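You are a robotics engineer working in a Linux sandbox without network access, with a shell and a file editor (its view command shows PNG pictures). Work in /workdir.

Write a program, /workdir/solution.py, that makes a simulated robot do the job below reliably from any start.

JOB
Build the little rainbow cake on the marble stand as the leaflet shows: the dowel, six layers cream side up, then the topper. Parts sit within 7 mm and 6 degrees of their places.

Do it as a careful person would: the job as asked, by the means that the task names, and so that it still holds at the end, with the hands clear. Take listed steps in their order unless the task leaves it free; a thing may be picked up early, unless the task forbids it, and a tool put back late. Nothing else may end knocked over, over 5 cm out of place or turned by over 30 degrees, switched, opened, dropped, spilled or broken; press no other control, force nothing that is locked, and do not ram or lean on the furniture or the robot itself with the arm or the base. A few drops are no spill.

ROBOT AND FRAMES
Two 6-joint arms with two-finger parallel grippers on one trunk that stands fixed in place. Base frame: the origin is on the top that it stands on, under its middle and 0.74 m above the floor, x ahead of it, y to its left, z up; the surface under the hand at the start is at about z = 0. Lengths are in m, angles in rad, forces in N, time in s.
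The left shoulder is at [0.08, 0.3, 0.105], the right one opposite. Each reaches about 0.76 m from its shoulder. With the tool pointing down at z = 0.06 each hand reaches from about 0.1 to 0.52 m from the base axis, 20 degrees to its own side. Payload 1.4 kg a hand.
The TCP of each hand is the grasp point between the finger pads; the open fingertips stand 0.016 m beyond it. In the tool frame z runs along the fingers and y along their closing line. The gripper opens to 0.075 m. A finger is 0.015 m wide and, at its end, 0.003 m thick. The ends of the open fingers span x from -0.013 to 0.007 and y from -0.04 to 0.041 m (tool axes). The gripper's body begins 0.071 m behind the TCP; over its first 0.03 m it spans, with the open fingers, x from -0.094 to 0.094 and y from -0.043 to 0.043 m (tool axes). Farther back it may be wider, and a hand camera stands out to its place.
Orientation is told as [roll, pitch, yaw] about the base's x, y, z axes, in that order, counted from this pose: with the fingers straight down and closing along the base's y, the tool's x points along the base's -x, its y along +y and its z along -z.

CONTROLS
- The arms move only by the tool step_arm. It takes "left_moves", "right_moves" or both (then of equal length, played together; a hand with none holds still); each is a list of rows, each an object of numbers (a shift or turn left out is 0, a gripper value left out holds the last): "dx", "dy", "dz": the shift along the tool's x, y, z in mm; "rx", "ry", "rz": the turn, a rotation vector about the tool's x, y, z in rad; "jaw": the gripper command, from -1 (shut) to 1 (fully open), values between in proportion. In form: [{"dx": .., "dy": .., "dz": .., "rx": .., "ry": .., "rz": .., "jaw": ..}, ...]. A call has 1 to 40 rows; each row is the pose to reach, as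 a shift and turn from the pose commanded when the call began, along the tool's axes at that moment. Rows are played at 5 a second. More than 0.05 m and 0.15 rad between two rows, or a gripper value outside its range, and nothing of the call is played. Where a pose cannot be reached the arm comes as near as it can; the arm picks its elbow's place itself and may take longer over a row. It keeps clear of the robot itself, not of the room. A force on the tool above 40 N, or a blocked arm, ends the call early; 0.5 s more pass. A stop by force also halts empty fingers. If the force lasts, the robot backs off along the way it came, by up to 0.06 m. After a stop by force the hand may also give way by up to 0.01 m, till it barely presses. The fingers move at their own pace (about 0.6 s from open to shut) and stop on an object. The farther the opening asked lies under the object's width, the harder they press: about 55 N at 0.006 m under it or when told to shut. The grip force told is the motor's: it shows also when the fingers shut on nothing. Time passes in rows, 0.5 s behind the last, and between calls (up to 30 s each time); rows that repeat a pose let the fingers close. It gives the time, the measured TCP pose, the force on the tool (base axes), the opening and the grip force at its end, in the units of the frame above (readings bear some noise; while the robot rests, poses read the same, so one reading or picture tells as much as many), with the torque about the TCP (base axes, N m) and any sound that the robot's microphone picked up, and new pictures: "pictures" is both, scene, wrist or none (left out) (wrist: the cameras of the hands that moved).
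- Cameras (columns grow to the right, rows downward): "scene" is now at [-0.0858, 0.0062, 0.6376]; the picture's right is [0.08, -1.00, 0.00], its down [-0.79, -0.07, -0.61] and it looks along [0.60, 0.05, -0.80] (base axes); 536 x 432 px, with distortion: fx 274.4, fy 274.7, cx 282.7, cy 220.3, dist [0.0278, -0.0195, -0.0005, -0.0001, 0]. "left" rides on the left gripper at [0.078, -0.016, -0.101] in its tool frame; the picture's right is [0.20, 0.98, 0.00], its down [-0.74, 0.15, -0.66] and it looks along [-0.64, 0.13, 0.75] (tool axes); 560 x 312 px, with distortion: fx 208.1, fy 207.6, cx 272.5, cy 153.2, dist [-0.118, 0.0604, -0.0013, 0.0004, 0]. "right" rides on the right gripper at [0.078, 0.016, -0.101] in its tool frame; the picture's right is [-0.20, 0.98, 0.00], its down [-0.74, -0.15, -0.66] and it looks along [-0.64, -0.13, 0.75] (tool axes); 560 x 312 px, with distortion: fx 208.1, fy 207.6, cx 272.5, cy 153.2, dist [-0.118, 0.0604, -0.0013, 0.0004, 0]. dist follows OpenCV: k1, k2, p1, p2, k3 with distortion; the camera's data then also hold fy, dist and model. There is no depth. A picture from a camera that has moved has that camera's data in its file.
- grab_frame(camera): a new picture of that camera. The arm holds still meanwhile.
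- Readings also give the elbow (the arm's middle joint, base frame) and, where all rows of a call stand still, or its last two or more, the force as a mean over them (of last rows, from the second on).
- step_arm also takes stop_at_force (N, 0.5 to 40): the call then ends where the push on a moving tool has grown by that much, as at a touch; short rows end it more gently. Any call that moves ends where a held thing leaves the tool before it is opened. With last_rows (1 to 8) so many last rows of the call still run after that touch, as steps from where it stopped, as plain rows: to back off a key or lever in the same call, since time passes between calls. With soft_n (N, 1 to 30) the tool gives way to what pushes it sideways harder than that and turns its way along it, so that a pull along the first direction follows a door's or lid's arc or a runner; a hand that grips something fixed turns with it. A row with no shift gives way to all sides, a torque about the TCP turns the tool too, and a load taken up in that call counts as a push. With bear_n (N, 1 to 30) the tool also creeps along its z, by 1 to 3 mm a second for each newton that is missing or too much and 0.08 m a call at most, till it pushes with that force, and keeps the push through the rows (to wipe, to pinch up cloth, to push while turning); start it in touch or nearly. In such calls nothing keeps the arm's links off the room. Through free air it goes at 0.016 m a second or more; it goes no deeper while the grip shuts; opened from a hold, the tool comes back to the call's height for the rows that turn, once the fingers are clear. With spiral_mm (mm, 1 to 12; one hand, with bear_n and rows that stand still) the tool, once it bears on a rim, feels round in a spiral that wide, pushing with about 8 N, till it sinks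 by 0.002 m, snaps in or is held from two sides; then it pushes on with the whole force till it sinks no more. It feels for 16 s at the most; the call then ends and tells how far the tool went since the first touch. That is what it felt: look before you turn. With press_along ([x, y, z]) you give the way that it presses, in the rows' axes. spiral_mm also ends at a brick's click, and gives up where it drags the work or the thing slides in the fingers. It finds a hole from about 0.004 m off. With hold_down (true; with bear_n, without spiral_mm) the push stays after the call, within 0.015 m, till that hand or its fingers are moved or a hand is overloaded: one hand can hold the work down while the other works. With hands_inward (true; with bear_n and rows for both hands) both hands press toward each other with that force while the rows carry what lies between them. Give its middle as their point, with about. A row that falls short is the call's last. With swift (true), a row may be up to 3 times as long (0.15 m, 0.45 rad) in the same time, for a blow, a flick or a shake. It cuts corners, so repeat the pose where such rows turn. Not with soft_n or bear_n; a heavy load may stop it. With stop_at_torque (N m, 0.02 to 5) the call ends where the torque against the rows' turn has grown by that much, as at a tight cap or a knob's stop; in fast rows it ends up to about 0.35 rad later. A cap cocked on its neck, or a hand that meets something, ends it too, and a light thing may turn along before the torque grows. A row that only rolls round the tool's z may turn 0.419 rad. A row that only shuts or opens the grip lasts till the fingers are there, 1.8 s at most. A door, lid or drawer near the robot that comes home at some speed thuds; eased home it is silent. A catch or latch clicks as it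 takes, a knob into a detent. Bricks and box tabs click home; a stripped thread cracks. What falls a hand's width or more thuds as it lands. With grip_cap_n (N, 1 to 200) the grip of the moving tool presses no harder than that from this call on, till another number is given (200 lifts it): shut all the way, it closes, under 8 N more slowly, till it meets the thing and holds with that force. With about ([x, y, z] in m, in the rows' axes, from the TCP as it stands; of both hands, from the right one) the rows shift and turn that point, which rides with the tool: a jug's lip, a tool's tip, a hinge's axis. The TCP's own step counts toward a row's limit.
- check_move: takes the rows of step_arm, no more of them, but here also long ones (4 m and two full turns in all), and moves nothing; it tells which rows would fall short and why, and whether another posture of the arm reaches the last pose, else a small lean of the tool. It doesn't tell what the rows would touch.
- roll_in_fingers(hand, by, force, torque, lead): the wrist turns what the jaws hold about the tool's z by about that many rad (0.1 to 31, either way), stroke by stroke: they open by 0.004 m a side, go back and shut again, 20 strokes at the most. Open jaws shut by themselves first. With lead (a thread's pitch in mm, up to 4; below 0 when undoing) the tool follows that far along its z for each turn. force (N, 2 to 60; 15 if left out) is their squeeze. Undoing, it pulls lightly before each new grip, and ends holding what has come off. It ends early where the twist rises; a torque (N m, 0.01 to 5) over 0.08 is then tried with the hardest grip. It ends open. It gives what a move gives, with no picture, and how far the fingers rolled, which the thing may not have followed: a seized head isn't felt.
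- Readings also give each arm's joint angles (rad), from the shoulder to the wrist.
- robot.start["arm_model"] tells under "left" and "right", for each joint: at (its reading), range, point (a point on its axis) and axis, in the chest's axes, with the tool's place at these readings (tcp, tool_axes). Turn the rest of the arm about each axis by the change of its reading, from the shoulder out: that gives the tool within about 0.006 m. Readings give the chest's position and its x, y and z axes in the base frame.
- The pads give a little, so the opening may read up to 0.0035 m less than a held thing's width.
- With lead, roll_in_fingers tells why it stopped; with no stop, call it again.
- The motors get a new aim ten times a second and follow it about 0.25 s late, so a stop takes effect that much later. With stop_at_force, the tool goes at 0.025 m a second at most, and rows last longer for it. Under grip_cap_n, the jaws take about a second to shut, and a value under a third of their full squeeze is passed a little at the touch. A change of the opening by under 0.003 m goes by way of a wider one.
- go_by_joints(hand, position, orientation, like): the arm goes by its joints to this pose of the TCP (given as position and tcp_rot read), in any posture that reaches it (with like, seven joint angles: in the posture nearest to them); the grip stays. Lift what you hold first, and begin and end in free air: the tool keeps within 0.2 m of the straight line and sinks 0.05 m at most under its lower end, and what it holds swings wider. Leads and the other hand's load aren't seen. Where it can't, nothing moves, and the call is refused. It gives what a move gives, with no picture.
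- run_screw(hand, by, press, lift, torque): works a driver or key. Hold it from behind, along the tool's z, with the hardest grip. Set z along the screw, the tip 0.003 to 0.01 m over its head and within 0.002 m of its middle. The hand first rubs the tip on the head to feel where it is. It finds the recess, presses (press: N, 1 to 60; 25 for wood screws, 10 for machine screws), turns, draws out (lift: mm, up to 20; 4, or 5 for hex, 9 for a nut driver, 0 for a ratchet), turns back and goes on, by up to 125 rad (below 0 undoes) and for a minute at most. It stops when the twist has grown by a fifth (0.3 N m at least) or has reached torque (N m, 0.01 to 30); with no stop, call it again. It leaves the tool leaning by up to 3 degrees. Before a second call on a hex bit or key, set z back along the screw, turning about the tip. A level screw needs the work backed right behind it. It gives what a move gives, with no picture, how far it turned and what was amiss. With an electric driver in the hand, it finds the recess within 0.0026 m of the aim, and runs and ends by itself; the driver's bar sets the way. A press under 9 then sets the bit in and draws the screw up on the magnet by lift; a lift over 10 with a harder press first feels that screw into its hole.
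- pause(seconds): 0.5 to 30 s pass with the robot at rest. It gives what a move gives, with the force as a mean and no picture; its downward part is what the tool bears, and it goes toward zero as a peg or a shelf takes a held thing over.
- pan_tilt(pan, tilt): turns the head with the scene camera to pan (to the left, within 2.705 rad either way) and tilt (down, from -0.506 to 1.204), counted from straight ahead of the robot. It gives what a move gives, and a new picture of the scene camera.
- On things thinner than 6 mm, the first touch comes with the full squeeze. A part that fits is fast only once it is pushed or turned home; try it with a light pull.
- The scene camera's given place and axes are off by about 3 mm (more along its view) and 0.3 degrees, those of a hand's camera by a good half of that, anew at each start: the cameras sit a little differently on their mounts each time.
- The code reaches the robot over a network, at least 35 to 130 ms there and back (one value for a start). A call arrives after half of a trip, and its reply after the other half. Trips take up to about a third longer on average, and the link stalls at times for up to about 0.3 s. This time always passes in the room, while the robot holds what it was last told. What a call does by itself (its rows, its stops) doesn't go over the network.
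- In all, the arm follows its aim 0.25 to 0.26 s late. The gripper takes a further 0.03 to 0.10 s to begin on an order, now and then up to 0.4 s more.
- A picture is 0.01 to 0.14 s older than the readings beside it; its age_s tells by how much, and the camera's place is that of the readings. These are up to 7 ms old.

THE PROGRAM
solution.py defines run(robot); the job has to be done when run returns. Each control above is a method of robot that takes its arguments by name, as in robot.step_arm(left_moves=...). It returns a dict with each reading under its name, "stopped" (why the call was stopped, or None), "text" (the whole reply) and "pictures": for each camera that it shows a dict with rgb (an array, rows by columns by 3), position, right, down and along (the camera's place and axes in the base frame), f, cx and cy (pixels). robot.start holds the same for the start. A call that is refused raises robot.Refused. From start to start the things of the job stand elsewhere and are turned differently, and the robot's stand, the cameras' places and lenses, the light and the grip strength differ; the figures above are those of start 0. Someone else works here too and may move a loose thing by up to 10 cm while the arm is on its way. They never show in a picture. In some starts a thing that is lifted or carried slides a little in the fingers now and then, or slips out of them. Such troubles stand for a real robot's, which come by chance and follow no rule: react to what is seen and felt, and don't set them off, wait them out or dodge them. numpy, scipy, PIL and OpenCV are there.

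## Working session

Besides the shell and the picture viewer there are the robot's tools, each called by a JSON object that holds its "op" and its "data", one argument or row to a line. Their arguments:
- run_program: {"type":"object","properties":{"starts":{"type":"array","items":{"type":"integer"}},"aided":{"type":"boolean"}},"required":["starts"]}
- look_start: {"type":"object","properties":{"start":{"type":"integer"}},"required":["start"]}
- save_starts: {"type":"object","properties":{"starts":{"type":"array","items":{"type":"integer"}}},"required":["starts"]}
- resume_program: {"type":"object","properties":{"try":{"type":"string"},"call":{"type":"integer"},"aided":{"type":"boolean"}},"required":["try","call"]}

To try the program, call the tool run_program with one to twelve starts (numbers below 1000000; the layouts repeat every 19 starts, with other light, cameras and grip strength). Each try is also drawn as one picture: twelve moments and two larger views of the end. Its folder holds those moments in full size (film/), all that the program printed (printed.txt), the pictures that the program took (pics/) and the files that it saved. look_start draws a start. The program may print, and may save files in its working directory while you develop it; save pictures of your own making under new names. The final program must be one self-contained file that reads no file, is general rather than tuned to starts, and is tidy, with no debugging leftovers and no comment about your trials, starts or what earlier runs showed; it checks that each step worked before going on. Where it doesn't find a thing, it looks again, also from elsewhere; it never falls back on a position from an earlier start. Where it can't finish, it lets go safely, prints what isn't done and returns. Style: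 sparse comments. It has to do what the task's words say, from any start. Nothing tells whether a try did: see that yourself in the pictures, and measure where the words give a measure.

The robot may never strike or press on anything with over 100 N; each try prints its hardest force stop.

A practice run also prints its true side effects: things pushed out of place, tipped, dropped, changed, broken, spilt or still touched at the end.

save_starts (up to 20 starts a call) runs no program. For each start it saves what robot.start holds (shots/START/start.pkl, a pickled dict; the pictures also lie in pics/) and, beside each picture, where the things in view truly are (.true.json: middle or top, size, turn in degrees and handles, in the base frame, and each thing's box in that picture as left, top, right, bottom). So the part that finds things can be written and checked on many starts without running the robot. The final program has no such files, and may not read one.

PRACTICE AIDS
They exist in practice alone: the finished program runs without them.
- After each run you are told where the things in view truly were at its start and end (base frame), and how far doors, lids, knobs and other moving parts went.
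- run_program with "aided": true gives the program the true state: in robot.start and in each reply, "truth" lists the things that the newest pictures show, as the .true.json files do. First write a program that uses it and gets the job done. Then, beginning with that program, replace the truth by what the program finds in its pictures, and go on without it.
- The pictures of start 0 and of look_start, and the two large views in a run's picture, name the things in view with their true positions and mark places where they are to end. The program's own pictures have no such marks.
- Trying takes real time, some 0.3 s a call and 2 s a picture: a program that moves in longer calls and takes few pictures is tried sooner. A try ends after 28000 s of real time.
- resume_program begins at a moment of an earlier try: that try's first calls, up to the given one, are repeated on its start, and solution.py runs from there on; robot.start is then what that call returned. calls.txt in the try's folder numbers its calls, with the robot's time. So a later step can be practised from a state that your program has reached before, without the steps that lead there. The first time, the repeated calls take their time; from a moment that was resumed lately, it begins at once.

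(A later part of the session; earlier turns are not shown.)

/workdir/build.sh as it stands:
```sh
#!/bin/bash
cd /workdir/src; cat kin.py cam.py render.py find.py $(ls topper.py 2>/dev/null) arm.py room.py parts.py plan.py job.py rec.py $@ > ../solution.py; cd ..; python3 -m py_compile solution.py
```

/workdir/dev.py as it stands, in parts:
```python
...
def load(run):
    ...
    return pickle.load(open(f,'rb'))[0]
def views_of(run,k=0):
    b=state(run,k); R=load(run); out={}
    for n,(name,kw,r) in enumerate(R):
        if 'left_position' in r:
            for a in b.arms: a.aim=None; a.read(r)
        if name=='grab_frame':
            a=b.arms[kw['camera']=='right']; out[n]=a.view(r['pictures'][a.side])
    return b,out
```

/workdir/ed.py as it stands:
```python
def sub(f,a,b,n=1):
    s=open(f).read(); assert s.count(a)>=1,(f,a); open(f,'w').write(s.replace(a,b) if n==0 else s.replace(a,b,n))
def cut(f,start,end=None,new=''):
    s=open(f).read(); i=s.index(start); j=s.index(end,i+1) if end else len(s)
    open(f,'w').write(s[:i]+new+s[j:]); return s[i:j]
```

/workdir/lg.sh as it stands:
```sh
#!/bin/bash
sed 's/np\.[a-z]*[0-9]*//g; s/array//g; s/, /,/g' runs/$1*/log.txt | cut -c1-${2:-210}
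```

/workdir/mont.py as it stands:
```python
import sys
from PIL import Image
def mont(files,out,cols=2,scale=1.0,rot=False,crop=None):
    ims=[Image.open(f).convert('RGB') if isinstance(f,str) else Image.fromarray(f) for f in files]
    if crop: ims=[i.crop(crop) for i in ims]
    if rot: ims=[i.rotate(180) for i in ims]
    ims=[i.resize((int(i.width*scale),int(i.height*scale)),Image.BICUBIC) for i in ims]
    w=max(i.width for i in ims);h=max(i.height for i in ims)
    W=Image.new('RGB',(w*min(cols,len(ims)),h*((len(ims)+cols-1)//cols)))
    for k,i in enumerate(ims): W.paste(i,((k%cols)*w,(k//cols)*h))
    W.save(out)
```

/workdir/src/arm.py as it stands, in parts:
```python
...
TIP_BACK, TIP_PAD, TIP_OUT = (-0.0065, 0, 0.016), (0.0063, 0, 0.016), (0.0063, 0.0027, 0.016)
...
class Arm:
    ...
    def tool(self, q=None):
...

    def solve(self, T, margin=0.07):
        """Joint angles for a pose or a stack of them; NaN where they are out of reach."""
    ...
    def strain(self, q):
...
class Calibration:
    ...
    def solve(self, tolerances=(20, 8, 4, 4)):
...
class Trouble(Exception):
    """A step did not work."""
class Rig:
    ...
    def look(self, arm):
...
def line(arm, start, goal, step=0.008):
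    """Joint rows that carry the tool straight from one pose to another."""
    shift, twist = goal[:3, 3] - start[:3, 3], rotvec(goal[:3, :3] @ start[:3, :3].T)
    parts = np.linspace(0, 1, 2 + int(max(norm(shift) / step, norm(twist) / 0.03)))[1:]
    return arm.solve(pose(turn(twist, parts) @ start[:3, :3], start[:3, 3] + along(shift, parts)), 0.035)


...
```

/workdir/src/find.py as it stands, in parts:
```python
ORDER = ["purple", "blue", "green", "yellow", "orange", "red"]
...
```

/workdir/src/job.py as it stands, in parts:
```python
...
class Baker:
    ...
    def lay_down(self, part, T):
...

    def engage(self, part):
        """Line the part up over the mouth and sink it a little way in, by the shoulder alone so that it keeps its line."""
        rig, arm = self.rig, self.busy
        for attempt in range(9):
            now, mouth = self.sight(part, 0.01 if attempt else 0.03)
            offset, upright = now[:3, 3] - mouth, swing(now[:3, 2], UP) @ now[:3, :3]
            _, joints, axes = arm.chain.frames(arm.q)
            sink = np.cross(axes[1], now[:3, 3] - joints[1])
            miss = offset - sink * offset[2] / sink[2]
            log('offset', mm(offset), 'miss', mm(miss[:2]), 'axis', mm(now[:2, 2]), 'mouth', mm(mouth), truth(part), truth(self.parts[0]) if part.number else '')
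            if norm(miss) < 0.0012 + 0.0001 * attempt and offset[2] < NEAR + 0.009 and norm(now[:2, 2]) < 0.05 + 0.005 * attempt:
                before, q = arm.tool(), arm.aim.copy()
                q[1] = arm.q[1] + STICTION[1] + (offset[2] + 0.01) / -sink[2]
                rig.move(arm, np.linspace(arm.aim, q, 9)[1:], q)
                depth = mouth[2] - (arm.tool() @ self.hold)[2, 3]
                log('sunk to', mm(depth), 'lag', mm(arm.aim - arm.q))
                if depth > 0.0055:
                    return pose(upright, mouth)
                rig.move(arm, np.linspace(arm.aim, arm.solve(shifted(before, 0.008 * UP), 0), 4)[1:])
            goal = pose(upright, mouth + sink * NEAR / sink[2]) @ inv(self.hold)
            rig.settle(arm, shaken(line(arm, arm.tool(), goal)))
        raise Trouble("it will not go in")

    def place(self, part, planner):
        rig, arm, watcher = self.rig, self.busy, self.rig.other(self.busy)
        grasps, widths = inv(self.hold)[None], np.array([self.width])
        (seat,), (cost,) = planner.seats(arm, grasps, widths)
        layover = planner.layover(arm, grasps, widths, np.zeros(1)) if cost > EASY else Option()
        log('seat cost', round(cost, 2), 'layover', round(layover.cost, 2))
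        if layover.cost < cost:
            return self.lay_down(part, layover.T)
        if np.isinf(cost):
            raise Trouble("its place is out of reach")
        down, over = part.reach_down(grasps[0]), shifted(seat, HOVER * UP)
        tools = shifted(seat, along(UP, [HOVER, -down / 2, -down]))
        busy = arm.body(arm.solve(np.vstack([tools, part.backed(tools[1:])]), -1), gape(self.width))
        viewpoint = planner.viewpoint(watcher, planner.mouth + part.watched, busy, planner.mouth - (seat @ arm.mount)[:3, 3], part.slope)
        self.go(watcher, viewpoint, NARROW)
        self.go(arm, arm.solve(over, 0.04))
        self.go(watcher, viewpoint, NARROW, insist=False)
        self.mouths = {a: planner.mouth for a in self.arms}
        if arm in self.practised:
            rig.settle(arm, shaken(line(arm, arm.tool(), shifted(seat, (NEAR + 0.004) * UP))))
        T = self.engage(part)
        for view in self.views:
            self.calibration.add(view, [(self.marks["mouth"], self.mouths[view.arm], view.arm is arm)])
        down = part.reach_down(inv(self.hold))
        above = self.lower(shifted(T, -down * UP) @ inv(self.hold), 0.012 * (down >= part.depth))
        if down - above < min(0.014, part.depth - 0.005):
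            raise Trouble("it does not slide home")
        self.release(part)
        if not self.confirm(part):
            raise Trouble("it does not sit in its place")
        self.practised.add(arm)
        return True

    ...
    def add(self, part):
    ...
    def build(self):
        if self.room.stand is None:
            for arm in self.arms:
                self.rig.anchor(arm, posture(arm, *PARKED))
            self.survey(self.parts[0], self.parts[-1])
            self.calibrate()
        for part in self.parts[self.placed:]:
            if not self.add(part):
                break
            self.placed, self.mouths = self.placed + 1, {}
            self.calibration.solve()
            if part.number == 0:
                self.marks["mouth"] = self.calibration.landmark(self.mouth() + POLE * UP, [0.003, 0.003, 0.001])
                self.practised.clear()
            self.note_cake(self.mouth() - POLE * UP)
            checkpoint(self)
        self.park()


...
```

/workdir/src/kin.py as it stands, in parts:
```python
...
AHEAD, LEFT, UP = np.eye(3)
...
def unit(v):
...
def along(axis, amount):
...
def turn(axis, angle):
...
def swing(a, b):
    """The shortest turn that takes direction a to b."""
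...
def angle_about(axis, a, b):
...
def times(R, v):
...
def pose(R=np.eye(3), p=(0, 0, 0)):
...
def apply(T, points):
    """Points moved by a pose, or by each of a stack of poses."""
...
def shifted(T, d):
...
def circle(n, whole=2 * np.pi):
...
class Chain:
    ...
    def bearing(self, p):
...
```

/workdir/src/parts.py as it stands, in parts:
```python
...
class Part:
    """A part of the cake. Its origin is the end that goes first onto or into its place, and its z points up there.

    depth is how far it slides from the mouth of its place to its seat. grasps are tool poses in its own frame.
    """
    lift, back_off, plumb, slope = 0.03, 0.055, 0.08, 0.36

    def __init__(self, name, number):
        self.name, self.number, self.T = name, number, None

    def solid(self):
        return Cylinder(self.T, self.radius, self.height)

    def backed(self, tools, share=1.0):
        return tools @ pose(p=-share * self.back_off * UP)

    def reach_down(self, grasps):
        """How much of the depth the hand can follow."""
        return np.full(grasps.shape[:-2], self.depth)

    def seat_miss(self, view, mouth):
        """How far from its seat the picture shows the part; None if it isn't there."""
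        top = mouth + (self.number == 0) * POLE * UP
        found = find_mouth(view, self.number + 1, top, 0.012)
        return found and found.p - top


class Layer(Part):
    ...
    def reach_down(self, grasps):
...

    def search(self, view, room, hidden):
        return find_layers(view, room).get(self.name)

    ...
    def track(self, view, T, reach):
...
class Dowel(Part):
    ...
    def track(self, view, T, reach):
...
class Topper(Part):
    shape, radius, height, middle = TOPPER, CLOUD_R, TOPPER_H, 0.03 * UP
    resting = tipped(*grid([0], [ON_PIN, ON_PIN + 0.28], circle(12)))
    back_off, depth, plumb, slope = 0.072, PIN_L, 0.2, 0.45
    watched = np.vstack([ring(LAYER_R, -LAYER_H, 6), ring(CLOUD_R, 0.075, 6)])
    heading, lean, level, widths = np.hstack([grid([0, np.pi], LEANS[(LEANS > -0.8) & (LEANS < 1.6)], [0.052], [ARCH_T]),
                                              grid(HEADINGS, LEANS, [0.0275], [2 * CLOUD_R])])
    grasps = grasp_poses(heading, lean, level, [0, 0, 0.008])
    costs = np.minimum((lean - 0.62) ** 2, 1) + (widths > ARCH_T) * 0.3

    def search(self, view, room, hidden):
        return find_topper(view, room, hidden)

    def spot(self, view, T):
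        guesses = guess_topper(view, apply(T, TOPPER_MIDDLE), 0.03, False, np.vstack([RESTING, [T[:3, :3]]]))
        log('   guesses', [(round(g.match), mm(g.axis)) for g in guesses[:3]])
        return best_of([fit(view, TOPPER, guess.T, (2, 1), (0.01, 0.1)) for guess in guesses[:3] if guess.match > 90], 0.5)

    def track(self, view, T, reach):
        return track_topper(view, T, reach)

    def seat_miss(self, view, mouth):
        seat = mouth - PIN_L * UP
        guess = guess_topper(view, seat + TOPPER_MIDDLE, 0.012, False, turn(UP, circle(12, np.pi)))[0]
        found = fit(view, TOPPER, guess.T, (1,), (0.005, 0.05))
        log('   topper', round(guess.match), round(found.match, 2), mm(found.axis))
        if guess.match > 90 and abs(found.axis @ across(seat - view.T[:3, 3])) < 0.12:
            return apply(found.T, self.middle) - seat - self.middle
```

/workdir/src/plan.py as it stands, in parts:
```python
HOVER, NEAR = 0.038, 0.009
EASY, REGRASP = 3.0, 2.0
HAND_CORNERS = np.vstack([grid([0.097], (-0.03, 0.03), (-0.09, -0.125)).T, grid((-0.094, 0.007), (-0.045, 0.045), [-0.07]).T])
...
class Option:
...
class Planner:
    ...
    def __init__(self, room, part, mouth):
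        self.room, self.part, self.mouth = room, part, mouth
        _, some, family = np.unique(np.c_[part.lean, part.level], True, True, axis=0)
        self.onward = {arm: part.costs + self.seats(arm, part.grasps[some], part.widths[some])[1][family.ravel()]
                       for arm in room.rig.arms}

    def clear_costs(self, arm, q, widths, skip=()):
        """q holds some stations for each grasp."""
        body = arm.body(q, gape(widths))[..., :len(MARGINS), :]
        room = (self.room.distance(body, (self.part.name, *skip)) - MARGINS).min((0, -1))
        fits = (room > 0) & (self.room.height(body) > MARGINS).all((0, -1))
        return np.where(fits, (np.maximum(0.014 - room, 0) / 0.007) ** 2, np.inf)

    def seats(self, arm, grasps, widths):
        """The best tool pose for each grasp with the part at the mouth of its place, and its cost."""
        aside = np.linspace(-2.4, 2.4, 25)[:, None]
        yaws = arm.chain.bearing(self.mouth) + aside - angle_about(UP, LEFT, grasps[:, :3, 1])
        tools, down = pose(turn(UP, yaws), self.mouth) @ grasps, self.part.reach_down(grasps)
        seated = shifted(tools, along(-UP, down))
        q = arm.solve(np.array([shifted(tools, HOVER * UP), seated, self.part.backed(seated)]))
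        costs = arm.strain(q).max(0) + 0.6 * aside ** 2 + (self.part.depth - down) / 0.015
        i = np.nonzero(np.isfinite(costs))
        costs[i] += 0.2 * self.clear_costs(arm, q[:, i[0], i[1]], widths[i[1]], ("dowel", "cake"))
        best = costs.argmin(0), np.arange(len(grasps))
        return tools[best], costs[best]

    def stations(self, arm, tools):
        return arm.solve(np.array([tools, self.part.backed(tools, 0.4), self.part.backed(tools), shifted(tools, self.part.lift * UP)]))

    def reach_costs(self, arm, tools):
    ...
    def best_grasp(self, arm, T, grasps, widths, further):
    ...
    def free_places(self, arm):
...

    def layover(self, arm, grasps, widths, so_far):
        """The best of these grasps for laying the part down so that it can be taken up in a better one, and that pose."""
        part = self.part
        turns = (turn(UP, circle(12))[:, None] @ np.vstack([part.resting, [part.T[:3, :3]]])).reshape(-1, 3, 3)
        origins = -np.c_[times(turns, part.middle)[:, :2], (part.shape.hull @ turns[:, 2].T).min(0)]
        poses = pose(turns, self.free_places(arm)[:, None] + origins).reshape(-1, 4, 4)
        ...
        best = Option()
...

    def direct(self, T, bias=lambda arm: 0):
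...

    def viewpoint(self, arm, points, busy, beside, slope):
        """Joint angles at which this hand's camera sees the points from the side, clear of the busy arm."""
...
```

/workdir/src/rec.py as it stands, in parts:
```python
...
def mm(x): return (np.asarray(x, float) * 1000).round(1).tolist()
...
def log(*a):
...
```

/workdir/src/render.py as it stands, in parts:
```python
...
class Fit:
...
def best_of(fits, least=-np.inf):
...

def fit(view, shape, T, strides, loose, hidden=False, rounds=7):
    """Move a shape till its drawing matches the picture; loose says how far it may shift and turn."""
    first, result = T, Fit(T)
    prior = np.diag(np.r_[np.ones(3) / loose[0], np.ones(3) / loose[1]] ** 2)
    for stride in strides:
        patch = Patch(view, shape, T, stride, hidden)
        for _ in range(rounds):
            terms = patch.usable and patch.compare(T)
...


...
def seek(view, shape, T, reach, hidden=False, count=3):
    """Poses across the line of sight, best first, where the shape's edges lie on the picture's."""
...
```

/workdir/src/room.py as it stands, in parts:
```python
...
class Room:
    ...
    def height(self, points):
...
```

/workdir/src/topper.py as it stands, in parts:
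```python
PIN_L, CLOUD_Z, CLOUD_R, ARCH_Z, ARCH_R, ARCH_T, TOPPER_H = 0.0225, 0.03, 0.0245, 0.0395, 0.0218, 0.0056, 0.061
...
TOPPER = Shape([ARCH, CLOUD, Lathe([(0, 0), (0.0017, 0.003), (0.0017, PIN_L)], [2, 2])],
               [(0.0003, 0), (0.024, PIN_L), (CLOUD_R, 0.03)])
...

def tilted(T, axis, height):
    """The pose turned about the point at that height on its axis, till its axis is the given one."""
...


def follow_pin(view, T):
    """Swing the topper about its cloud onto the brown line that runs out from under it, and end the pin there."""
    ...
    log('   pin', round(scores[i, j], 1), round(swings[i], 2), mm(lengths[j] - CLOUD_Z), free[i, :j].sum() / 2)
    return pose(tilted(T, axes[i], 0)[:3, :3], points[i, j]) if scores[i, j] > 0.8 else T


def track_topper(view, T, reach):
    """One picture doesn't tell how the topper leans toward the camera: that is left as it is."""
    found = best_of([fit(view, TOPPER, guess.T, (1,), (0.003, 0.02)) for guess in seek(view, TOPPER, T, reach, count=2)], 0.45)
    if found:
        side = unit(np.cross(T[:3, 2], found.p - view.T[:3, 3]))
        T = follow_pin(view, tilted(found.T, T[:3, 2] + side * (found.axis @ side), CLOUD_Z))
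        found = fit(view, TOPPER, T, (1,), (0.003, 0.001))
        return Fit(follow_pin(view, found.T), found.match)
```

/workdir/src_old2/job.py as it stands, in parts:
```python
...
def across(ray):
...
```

```bash
cd /workdir && python3 - <<'EOF'
from ed import *
cut('src/topper.py','def tilted(','def follow_pin')
sub('src/topper.py','return pose(tilted(T, axes[i], 0)[:3, :3], points[i, j]) if scores[i, j] > 0.8 else T','return pose(swing(T[:3, 2], axes[i]) @ T[:3, :3], points[i, j]) if scores[i, j] > 4.5 else T')
cut('src/topper.py','def track_topper(',None,'''def track_topper(view, T, reach):
    """One picture doesn't tell how the topper leans toward the camera: that is left as it is."""
    side = unit(np.cross(T[:3, 2], T[:3, 3] - view.T[:3, 3]))
    fits = [fit(view, TOPPER, guess.T, (1,), (0.003, 0.04), locked=side) for guess in seek(view, TOPPER, T, reach)]
    found = best_of(fits, 0.45)
    return found and Fit(follow_pin(view, found.T), found.match)
''')
sub('src/render.py','hidden=False, rounds=7):','hidden=False, locked=(0, 0, 0)):')
sub('src/render.py','''loose says how far it may shift and turn."""''','''loose says how far it may shift and turn, but not about locked."""''')
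sub('src/render.py','''    for stride in strides:
        patch''','''    prior[3:, 3:] += 1e6 * np.outer(locked, locked)
    for stride in strides:
        patch''')
sub('src/render.py','range(rounds)','range(7)')
sub('src/parts.py','0.072, PIN_L, 0.2, 0.45','0.072, PIN_L, 0.2, 0.3')
sub('src/parts.py','''    def search(self, view, room, hidden):
        return find_topper''','''    def reach_down(self, grasps):
        tips = apply(grasps, np.array([TIP_BACK, TIP_PAD, (-0.015, 0, 0.004)]))
        return np.minimum(self.depth, tips[..., 2].min(-1))

    def search(self, view, room, hidden):
        return find_topper''')
sub('src/job.py','if arm in self.practised:','if (arm, type(part)) in self.practised:')
sub('src/job.py','self.practised.add(arm)','self.practised.add((arm, type(part)))')
sub('src/job.py','''[0.003, 0.003, 0.001])
                self.practised.clear()
''','''[0.003, 0.003, 0.001])
''')
sub('src/job.py','if depth > 0.0055:','if depth > 0.0055 and self.in_line(part):')
sub('src/job.py','''    def engage(self''','''    def in_line(self, part):
        """Whether both hands' cameras show the held part upright and in line with its place."""
        T = self.busy.tool() @ self.hold
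        for arm in self.arms:
            view = self.rig.look(arm)
            found = part.track(view, shifted(T, self.mouths[arm] - self.mouths[self.busy]), 0.01)
            side = across(self.mouths[arm] - view.T[:3, 3])
            log('   in line', arm.side, found and (mm((found.p - self.mouths[arm]) @ side), mm(found.axis @ side), mm(found.p - self.mouths[arm])[2], round(found.match, 2)))
            if not found or abs((found.p - self.mouths[arm]) @ side) > 0.004 or abs(found.axis @ side) > 0.2:
                return False
        return True

    def engage(self''')
sub('src/arm.py','along(shift, parts)), 0.035)','along(shift, parts)), 0.03)')
EOF
./build.sh; python3 t33.py | sed 's/\[0\] *//' | paste - - - - - | tr '\t' '|' | cut -d'|' -f2-; ls runs/014_start8/state*; grep "^206\|^171\|^207" runs/014_start8/calls.txt | cut -c1-60; tail -1 runs/014_start8/calls.txt | cut -c1-60
```

```text
pin 4.7 0.0 -1.5 4.0|183 [395.5, -43.6, 151.9] [3.4, -9.5] 0.88 lat -0.6 dz 2.0 tilt 8.6|pin 10.5 0.0 -0.5 8.5|184 [390.4, -38.7, 151.1] [19.2, 11.2] 0.9 lat 2.5 dz 1.2 tilt -25.3
pin 3.5 0.12 -0.5 5.0|186 [393.4, -43.8, 147.9] [20.5, 12.3] 0.89 lat -0.2 dz 0.5 tilt -3.0|pin 10.1 0.03 -0.5 8.5|187 [387.0, -38.0, 149.0] [46.2, 25.0] 0.88 lat 2.9 dz 1.6 tilt -29.6
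pin 5.7 -0.03 0.0 5.5|189 [388.8, -34.8, 150.5] [82.8, -136.9] 0.88 lat -1.3 dz 0.8 tilt 31.1|pin 14.4 -0.01 1.0 13.5|190 [385.6, -30.4, 149.9] [65.1, -111.4] 0.9 lat 1.5 dz 0.2 tilt 2.8
pin 5.2 -0.07 -0.5 5.0|192 [389.2, -36.6, 152.4] [100.2, -160.9] 0.87 lat -1.4 dz 1.3 tilt 48.0|pin 13.4 0.0 -1.5 11.5|193 [384.8, -31.4, 154.4] [83.8, -114.5] 0.87 lat 2.1 dz 3.3 tilt -8.5
pin 1.1 0.01 -3.5 2.0|195 [389.7, -38.9, 149.9] [88.4, -104.9] 0.88 lat -0.7 dz 0.7 tilt 8.5|pin 13.7 0.03 -1.0 12.0|196 [382.4, -30.5, 153.0] [111.8, -79.9] 0.87 lat 2.8 dz 3.8 tilt -33.6
pin 9.0 0.0 1.0 6.5|198 [411.2, -33.9, 141.5] [-149.8, -196.4] 0.87 lat -1.0 dz -0.5 tilt 11.9|pin 11.5 0.03 -1.5 9.5|199 [405.9, -28.0, 146.0] [-117.3, -162.5] 0.92 lat 1.4 dz 4.0 tilt -45.6
pin 8.5 0.0 1.0 6.5|201 [412.8, -32.5, 164.6] [-84.7, -195.1] 0.89 lat -0.9 dz -0.3 tilt 8.0|pin 14.2 0.01 -0.5 12.5|202 [409.8, -29.5, 165.5] [-67.1, -174.0] 0.95 lat 1.6 dz 0.6 tilt -26.4
pin 3.8 -0.17 3.5 9.0|204 [387.1, -38.8, 142.2] [62.2, -127.2] 0.91 lat 0.8 dz 0.3 tilt -24.8|pin 6.5 -0.03 -3.5 9.0|205 [383.6, -34.6, 147.2] [69.3, -152.7] 0.87 lat 1.5 dz 5.2 tilt 4.7
runs/014_start8/state_120.9.pkl
runs/014_start8/state_161.4.pkl
runs/014_start8/state_224.3.pkl
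runs/014_start8/state_279.9.pkl
runs/014_start8/state_328.8.pkl
runs/014_start8/state_405.8.pkl
runs/014_start8/state_489.7.pkl
171 341.6 s step_arm
206 405.9 s grab_frame
207 408.1 s step_arm
243 490.6 s grab_frame
```

```bash
cd /workdir && sed -i 's/scores\[i, j\] > 4.5/scores[i, j] > 6/' src/topper.py && ./build.sh && rm runs/013_start8/state_{94,148,180}* && sed -i "s/^def views_of(run,k=0):/def views_of(run,k=0,st=None):/; s/b=state(run,k); R=load/b=state(st or run,k); R=load/" dev.py
```

```text
(no output)
```

{"op": "resume_program", "data": {
  "try": "014_start8",
  "call": 206,
  "aided": true
}}

```text
start 8: the program ran to its end; ended at 460 s after 27 calls; force stops 0; side effects: none; picture: runs/015_start8/film.png
truly, at the start (base frame, m): marble cake stand middle [0.395, -0.053, 0.025], turned 173.0 degrees; cake dowel middle [0.451, -0.205, 0.074], turned -89.0 degrees; purple sponge layer middle [0.364, 0.126, 0.017], turned 31.0 degrees; blue sponge layer middle [0.613, -0.24, 0.008], turned -142.0 degrees; green sponge layer middle [0.418, 0.262, 0.017], turned -83.0 degrees; yellow sponge layer middle [0.443, -0.354, 0.016], turned 54.0 degrees; orange sponge layer middle [0.212, 0.173, 0.017], turned 153.0 degrees; red sponge layer middle [0.182, -0.033, 0.016], turned 171.0 degrees; rainbow topper middle [0.313, -0.211, 0.039], turned -53.0 degrees; pink sponge layer middle [0.352, -0.306, 0.016], turned -89.0 degrees; dowel rest middle [0.451, -0.235, 0.023], turned -89.0 degrees; brown sponge layer middle [0.257, -0.308, 0.016], turned -89.0 degrees; tea towel middle [0.285, 0.447, 0.021], its own corners [[0.403, 0.466, 0.001], [0.276, 0.52, 0.001], [0.217, 0.379, 0.001], [0.244, 0.337, 0.0]], 22% lying open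; rainbow cake leaflet middle [0.624, 0.236, 0.133], turned -90.0 degrees; grey backdrop board middle [0.338, -0.036, 0.004], turned -89.0 degrees
truly, at the end (base frame, m): marble cake stand middle [0.395, -0.053, 0.025], turned 173.0 degrees; purple sponge layer middle [0.395, -0.052, 0.05], turned 16.0 degrees; blue sponge layer middle [0.396, -0.052, 0.066], turned -153.0 degrees; green sponge layer middle [0.397, -0.053, 0.082], turned -146.0 degrees; yellow sponge layer middle [0.397, -0.053, 0.098], turned 51.0 degrees; orange sponge layer middle [0.398, -0.053, 0.114], turned 119.0 degrees; red sponge layer middle [0.399, -0.054, 0.13], turned -154.0 degrees; rainbow topper middle [0.399, -0.054, 0.148], turned -30.0 degrees; tea towel middle [0.283, 0.445, 0.02], its own corners [[0.403, 0.466, 0.001], [0.276, 0.52, 0.001], [0.216, 0.379, 0.001], [0.244, 0.336, 0.0]], 22% lying open; brown sponge layer middle [0.257, -0.308, 0.016], turned -89.0 degrees; pink sponge layer middle [0.352, -0.306, 0.016], turned -89.0 degrees; dowel rest middle [0.451, -0.235, 0.023], turned -89.0 degrees; rainbow cake leaflet middle [0.624, 0.236, 0.133], turned -90.0 degrees; grey backdrop board middle [0.338, -0.036, 0.004], turned -89.0 degrees
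```

```bash
cd /workdir; ./lg.sh 015 170; cat > fin.py <<'EOF'
from dev import *
for run in sys.argv[1:]:
    T={}
    for n,k,r in load(run):
        for t in r.get('truth') or []: T[t['name']]=t
    for n,t in T.items():
        if any(w in n for w in ORDER+['cake dowel','topper','stand']): print(n,t['centre'],t['tilt'],t['foot_top_z'])
EOF
python3 fin.py 015_start8
```

```text
[0 406s] resume /workdir/runs/014_start8/state_405.8.pkl
[0 406s] choose topper right 0.76 lean 0.47 width 49.0 q [ 0.3774 -0.2443  2.3918  0.4808  1.6427  0.0265]
[2 408s]    guesses [(376,[0.0,0.0,1000.0]),(376,[0.0,-0.0,1000.0]),(357,[0.0,0.0,1000.0])]
[2 408s] spot ([307.6,-208.4,4.4],[47.4,55.8,997.3],(0.8)) was [310.6,-206.0,8.0] ('TRUE',[313,-211,39],0,-53.0)
[2 408s] choose topper right 0.07 lean 0.47 width 49.0 q [ 0.3587 -0.2466  2.4088  0.4652  1.5858 -0.088 ]
[4 418s]    pin 6.9 -0.03 1.0 6.5
[4 418s] at grasp [305.8,-206.1,5.2] [3.1,-3.3,1000.0] 0.83 off [4.6,1.2,-2.1] lag [0.9,-2.6,-6.1,3.2,0.2,1.1]
[6 423s]    pin 7.9 -0.02 1.0 7.0
[6 423s] at grasp [306.2,-207.0,5.3] [2.2,-3.7,1000.0] 0.83 off [1.0,0.2,-0.1] lag [4.1,-4.2,-3.1,-0.1,1.2,1.0]
[7 425s] opening 47.5
[8 427s] seat cost 0.31 layover inf
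[8 427s] viewpoint left 441 [-0.2,0.24,0.18,0.5,0.3] room 44.2 cos 0.04
[11 431s]    pin 8.0 -0.01 0.5 6.0
[11 431s]    right held [391.9,-46.1,176.7] [-15.8,1.7,999.9] 0.85 mouth [394.2,-43.5,138.4] [-5.5,-5.8,1000.0] 0.88
[12 431s]    pin 20.6 -0.01 -0.5 16.5
[12 431s]    left held [390.4,-47.3,174.4] [13.6,21.0,999.7] 0.93 mouth [398.4,-48.1,136.8] [5.9,13.2,999.9] 0.77
[12 431s]    resid 3.3
[12 431s] offset [-4.7,-4.0,36.5] miss [0.1,-0.3] axis [2.2,4.1] mouth [396.6,-42.1,135.5] ('TRUE',[393,-54,206],2,-37.0) ('TRUE',[396,-52,78],1,-66.0)
[14 438s]    pin 7.3 0.02 -0.5 6.0
[14 438s]    right held [395.5,-43.6,148.5] [-15.6,34.2,999.3] 0.85 mouth [394.6,-44.8,138.2] [-12.5,-22.8,999.7] 0.59
[15 438s]    pin 17.3 0.0 -0.5 13.0
[15 438s]    left held [395.0,-41.5,147.6] [-9.7,38.3,999.2] 0.93 mouth [398.1,-49.3,137.0] [-7.0,22.2,999.7] 0.82
[15 438s]    resid 0.7
[15 438s] offset [1.2,1.4,9.2] miss [2.0,2.0] axis [-3.9,19.0] mouth [394.3,-45.0,138.5] ('TRUE',[398,-49,179],1,-37.0) ('TRUE',[396,-52,78],1,-66.0)
[17 444s]    pin 0.4 0.07 -1.0 5.5
[17 444s]    right held [393.3,-45.6,145.7] [8.5,1.5,1000.0] 0.88 mouth [393.6,-45.9,139.0] [-11.3,-20.1,999.7] 0.6
[18 444s]    pin 16.5 0.01 -1.0 12.5
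[18 444s]    left held [392.2,-43.2,145.5] [17.5,8.0,999.8] 0.94 mouth [398.0,-49.2,137.2] [-10.4,23.6,999.7] 0.84
[18 444s]    resid 0.7
[18 444s] offset [-1.5,-0.4,6.9] miss [-0.9,0.0] axis [12.5,3.9] mouth [394.8,-45.2,137.9] ('TRUE',[396,-51,177],0,-37.0) ('TRUE',[396,-52,78],1,-66.0)
[19 447s] sunk to 10.8 lag [1.2,18.8,-4.9,-3.7,3.6,3.0]
[20 447s]    pin 1.0 -0.05 -1.5 1.0
[20 447s]    in line left (-0.7,-42.6,-10.8,(0.84))
[21 447s]    pin -2.8 0.23 -0.5 6.0
[21 447s]    in line right (-0.9,-3.0,-9.8,(0.88))
[22 449s] lowered [-0.2,0.8,1.6] beyond 0.0
[25 453s]    topper 198 0.84 [-6.9,14.6,999.9]
[25 453s] confirm left [-6.5,8.3,0.8] ('TRUE',[399,-54,148],0,-30.0)
[25 453s] CHECKPOINT
[27 460s] real 143 cpu 9
marble cake stand [0.395, -0.053, 0.025] 0 [0.008, 0.042]
cake dowel [0.397, -0.053, 0.078] 2 [0.018, 0.138]
purple sponge layer [0.395, -0.052, 0.05] 0 [0.042, 0.058]
blue sponge layer [0.396, -0.052, 0.066] 0 [0.058, 0.074]
green sponge layer [0.397, -0.053, 0.082] 0 [0.074, 0.09]
yellow sponge layer [0.397, -0.053, 0.098] 0 [0.09, 0.106]
orange sponge layer [0.398, -0.053, 0.114] 0 [0.106, 0.122]
red sponge layer [0.399, -0.054, 0.13] 0 [0.122, 0.138]
rainbow topper [0.399, -0.054, 0.148] 0 [0.117, 0.178]
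```

View /workdir/runs/015_start8/film.png

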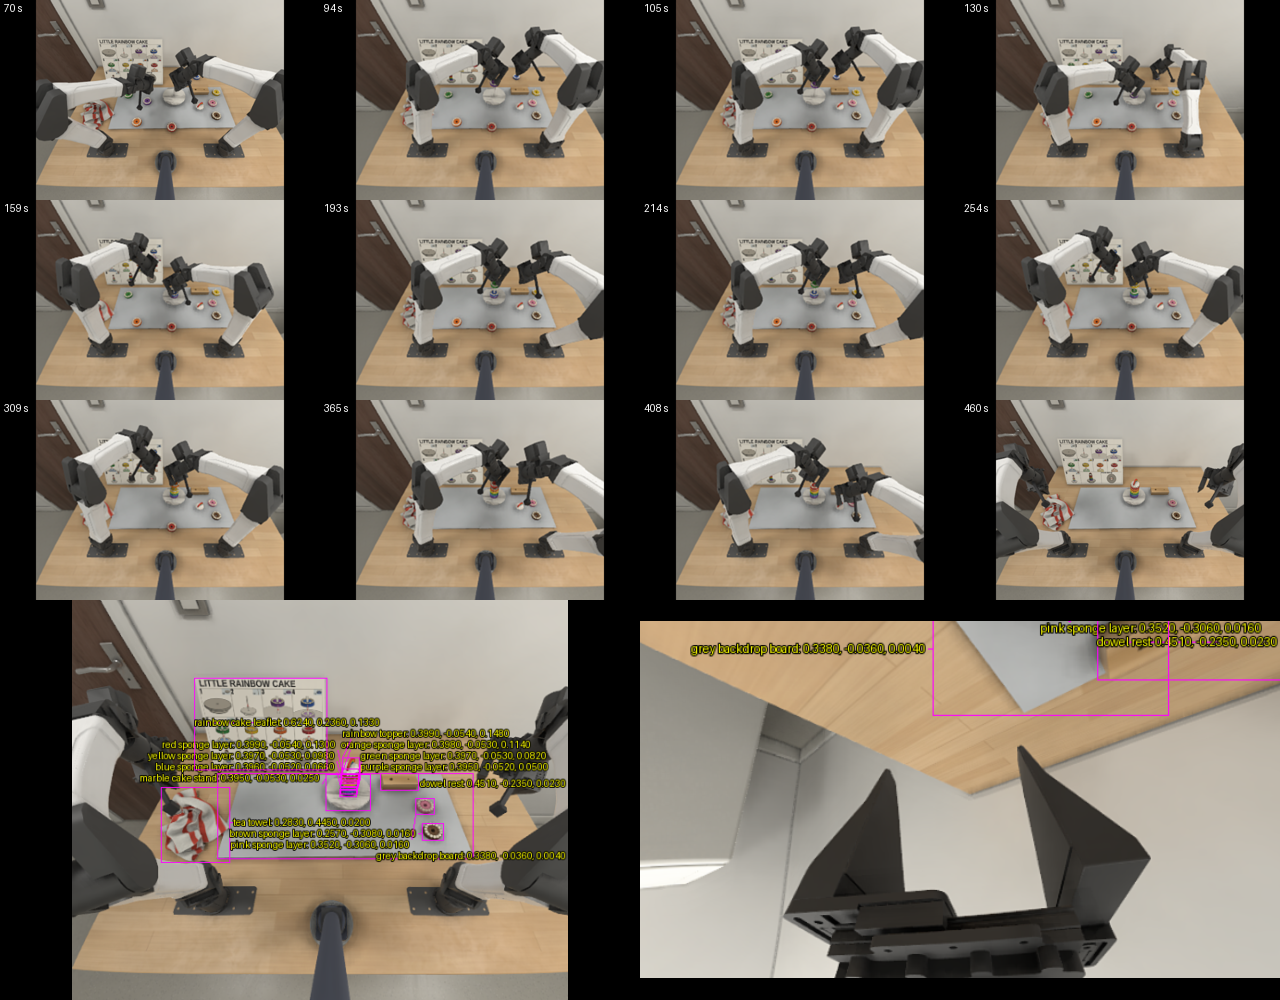

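```bash
cd /workdir && python3 - <<'EOF'
from ed import *
cut('src/plan.py','        self.onward = {arm','    def clear_costs','''        self.onward = {}
        for arm in room.rig.arms:
            costs = self.seat_costs(arm, part.grasps[some], part.widths[some])[:, family.ravel()]
            self.onward[arm] = part.costs + (costs + part.facing * np.cos(self.yaws(arm, part.grasps)) ** 2).min(0)

''')
cut('src/plan.py','    def seats(','    def stations','''    def yaws(self, arm, grasps):
        return arm.chain.bearing(self.mouth) + ASIDE - angle_about(UP, LEFT, grasps[:, :3, 1])

    def seat_costs(self, arm, grasps, widths):
        tools, down = pose(turn(UP, self.yaws(arm, grasps)), self.mouth) @ grasps, self.part.reach_down(grasps)
        seated = shifted(tools, along(-UP, down))
        q = arm.solve(np.array([shifted(tools, HOVER * UP), seated, self.part.backed(seated)]))
        costs = arm.strain(q).max(0) + 0.6 * ASIDE ** 2 + (self.part.depth - down) / 0.015
        i = np.nonzero(np.isfinite(costs))
        costs[i] += 0.2 * self.clear_costs(arm, q[:, i[0], i[1]], widths[i[1]], ("dowel", "cake"))
        return costs

    def seat(self, arm, grasps, widths):
        """The best tool pose for one grasp with the part at the mouth of its place."""
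        yaws = self.yaws(arm, grasps)
        costs = self.seat_costs(arm, grasps, widths) + self.part.facing * np.cos(yaws) ** 2
        return Option(costs.min(), arm, 0, pose(turn(UP, yaws.flat[costs.argmin()]), self.mouth) @ grasps[0])

''')
sub('src/plan.py','EASY, REGRASP = 3.0, 2.0','EASY, HARD, REGRASP = 3.5, 9.0, 2.0\nASIDE = np.linspace(-2.4, 2.4, 25)[:, None]')
cut('src/plan.py','    def layover(','    def viewpoint','''    def layover(self, arm, T, grasps, widths, so_far, twice=True):
        """The best of these grasps for laying the part down so that it can be taken up in a better one, and that pose."""
        part = self.part
        turns = (turn(UP, circle(12))[:, None] @ np.vstack([part.resting, [T[:3, :3]]])).reshape(-1, 3, 3)
        origins = -np.c_[times(turns, part.middle)[:, :2], (part.shape.hull @ turns[:, 2].T).min(0)]
        poses = pose(turns, self.free_places(arm)[:, None] + origins).reshape(-1, 4, 4)
        bounds = (so_far + self.reach_costs(arm, poses[:, None] @ grasps)).min(1)
        useful, i = np.flatnonzero(self.onward[arm] < EASY)[::2], np.isfinite(bounds)
        again = self.onward[arm][useful] + self.reach_costs(arm, poses[i, None] @ part.grasps[useful])
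        bounds[i] += again.min(1, initial=EASY)
        best = Option()
        for further in range(1 + twice):
            for k in np.argsort(bounds)[:12] if best.cost > HARD else ():
                if REGRASP + bounds[k] < best.cost:
                    option = self.best_grasp(arm, poses[k], grasps, widths, so_far + REGRASP)
                    if option < best:
                        option.cost += self.best_way(poses[k], further).cost
                    best = min(best, option)
        return best

    def best_way(self, T, layovers, bias=lambda arm: 0):
        part, tools = self.part, T @ self.part.grasps
        best = min(self.best_grasp(arm, T, part.grasps, part.widths, onward + bias(arm)) for arm, onward in self.onward.items())
        for arm in self.onward if layovers and best.cost > EASY else ():
            costs = self.reach_costs(arm, tools) + bias(arm)
            i = np.flatnonzero(costs + REGRASP < best.cost)
            costs = costs[i] + self.clear_costs(arm, self.stations(arm, tools[i]), part.widths[i])
            i, costs = i[costs + REGRASP < best.cost], costs[costs + REGRASP < best.cost]
            if len(i):
                some = slice(None, None, 1 + len(i) // 120)
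                option = self.layover(arm, T, part.grasps[i[some]], part.widths[i[some]], costs[some], layovers > 1)
                if option < best:
                    best = Option(option.cost, arm, i[some][option.index], option.T)
        return best

    def choose(self, present=None):
        """The arm and the grasp to take the part with; an arm that is present would rather not turn its hand."""
        part = self.part
        T = shifted(part.T, max(-self.room.height(apply(part.T, part.shape.hull)).min(), 0) * UP)

        def bias(arm):
            turned = 3 - np.einsum("nij,ij->n", (T @ part.grasps)[:, :3, :3], arm.tool()[:3, :3])
            crossing = max(-np.sign(arm.chain.foot[1]) * T[1, 3], 0)
            return 4 * crossing - (arm is present) * 0.7 * (turned < 0.06)

        return self.best_way(T, 2, bias)

''')
cut('src/job.py','        (seat,), (cost,) =','        down, over','''        direct = planner.seat(arm, grasps, widths)
        layover = planner.layover(arm, part.T, grasps, widths, np.zeros(1)) if direct.cost > EASY else Option()
        log('seat cost', round(direct.cost, 2), 'layover', round(layover.cost, 2))
        if layover < direct:
            return self.lay_down(part, layover.T)
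        if np.isinf(direct.cost):
            raise Trouble("its place is out of reach")
        seat = direct.T
''')
sub('src/parts.py','lift, back_off, plumb, slope = 0.03, 0.055, 0.08, 0.36','lift, back_off, plumb, slope, facing = 0.03, 0.055, 0.08, 0.36, 0.0')
sub('src/parts.py','back_off, depth, plumb, slope = 0.072, PIN_L, 0.2, 0.3','back_off, depth, plumb, slope, facing = 0.072, PIN_L, 0.2, 0.3, 0.6')
EOF
python3 t24.py | sed 's/np\.[a-z]*[0-9]*//g; s/array//'
```

```text
0 44 to 0 1.5 ('left', 49.0, 69, [499.8, 34.0, 0.5], ([0.69, 0.  , 0.72])) 0.3 0.0
0 44 to 60 3.9 ('right', 49.0, 75, [510.4, 15.7, 0.5], ([0.35, 0.6 , 0.72])) 0.3 0.1
0 44 to 120 3.1 ('left', 5.6, 15, [280.0, 320.8, 8.3], ([ 0.  , -0.69,  0.72])) 0.3 0.7
0 44 to -180 0.6 ('left', 5.6, 39, [542.2, 34.0, 0.5], ([-0.69, -0.  ,  0.72])) 0.3 0.1
0 44 to -120 3.2 ('right', 5.6, 15, [250.4, -402.0, 0.3], ([-0.35, -0.6 ,  0.72])) 0.3 0.7
0 44 to -60 2.1 ('left', 49.0, 69, [510.4, 52.3, 0.5], ([ 0.35, -0.6 ,  0.72])) 0.3 0.0
1 0 to 0 0.3 ('right', 5.6, 39, [478.2, 18.7, 8.0], ([0., 0., 1.])) 0.3 0.1
2 0 to 0 0.3 ('right', 5.6, 33, [390.4, -149.4, 8.0], ([0., 0., 1.])) 0.3 0.1
4 44 to -100 3.4 ('right', 5.6, 9, [229.6, -162.0, 8.3], ([ 0.35, -0.6 ,  0.72])) 0.3 0.7
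6 44 to 20 0.9 ('right', 49.0, 63, [506.4, -92.1, 0.3], ([0.65, 0.24, 0.72])) 0.3 0.0
9 44 to 40 1.5 ('right', 49.0, 63, [529.5, -112.7, 0.5], ([0.53, 0.45, 0.72])) 0.3 0.0
10 44 to -60 3.3 ('right', 5.6, 27, [498.7, -106.3, 3.6], ([ 0.35, -0.6 ,  0.72])) 0.2 0.0
11 125 to 0 6.0 ('right', 49.0, 135, [380.0, -355.4, 45.5], ([ 0.  , -0.82, -0.57])) 0.3 4.5
11 125 to 60 6.4 ('right', 49.0, 141, [380.0, -355.4, 45.5], ([ 0.  , -0.82, -0.57])) 0.3 4.6
11 125 to 120 4.5 ('right', 49.0, -105, [367.0, -402.5, 17.6], ([0.43, 0.75, 0.5 ])) 0.3 0.2
11 125 to -180 4.1 ('right', 49.0, -99, [367.0, -402.5, 17.6], ([0.43, 0.75, 0.5 ])) 0.3 0.4
11 125 to -120 4.5 ('right', 49.0, -105, [367.0, -402.5, 17.6], ([0.43, 0.75, 0.5 ])) 0.3 0.4
11 125 to -60 4.7 ('right', 49.0, 105, [354.0, -380.0, 17.6], ([0.87, 0.  , 0.5 ])) 0.3 0.3
12 44 to 120 4.0 ('right', 49.0, -39, [189.6, 18.0, 8.5], ([ 0.35, -0.6 ,  0.72])) 0.3 0.7
14 123 to 0 8.8 ('right', 49.0, 141, [327.6, -201.5, 45.1], ([ 0.41,  0.72, -0.56])) 0.3 0.3
15 44 to -80 1.9 ('right', 49.0, 51, [451.2, -287.7, 8.3], ([ 0.12, -0.68,  0.72])) 0.3 0.0
16 44 to -20 1.1 ('right', 49.0, 57, [543.0, -159.6, 0.5], ([ 0.65, -0.24,  0.72])) 0.3 0.0
17 28 to -180 0.8 ('right', 5.6, 33, [503.9, -128.4, 0.1], ([-0.37, -0.  ,  0.93])) 0.3 0.1
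```

```bash
cd /workdir && ./build.sh && wc -l src/*.py solution.py && ls runs && ls runs/*/state_*.pkl
```

```text
   280 src/arm.py
    68 src/cam.py
    31 src/exp_base.py
   297 src/find.py
   401 src/job.py
   144 src/kin.py
   119 src/parts.py
   158 src/plan.py
    62 src/rec.py
   216 src/render.py
    88 src/room.py
   115 src/topper.py
  1948 solution.py
  3927 total
002_start1
003_start0
004_start0
005_start8
006_start8
007_start14
007_start3
007_start8
008_start11
008_start16
008_start2
009_start4
009_start8
010_start4
010_start8
011_start4
011_start8
012_start8
013_start8
014_start8
015_start8
runs/013_start8/state_70.2.pkl
runs/014_start8/state_120.9.pkl
runs/014_start8/state_161.4.pkl
runs/014_start8/state_224.3.pkl
runs/014_start8/state_279.9.pkl
runs/014_start8/state_328.8.pkl
runs/014_start8/state_405.8.pkl
runs/014_start8/state_489.7.pkl
runs/015_start8/state_452.9.pkl
```

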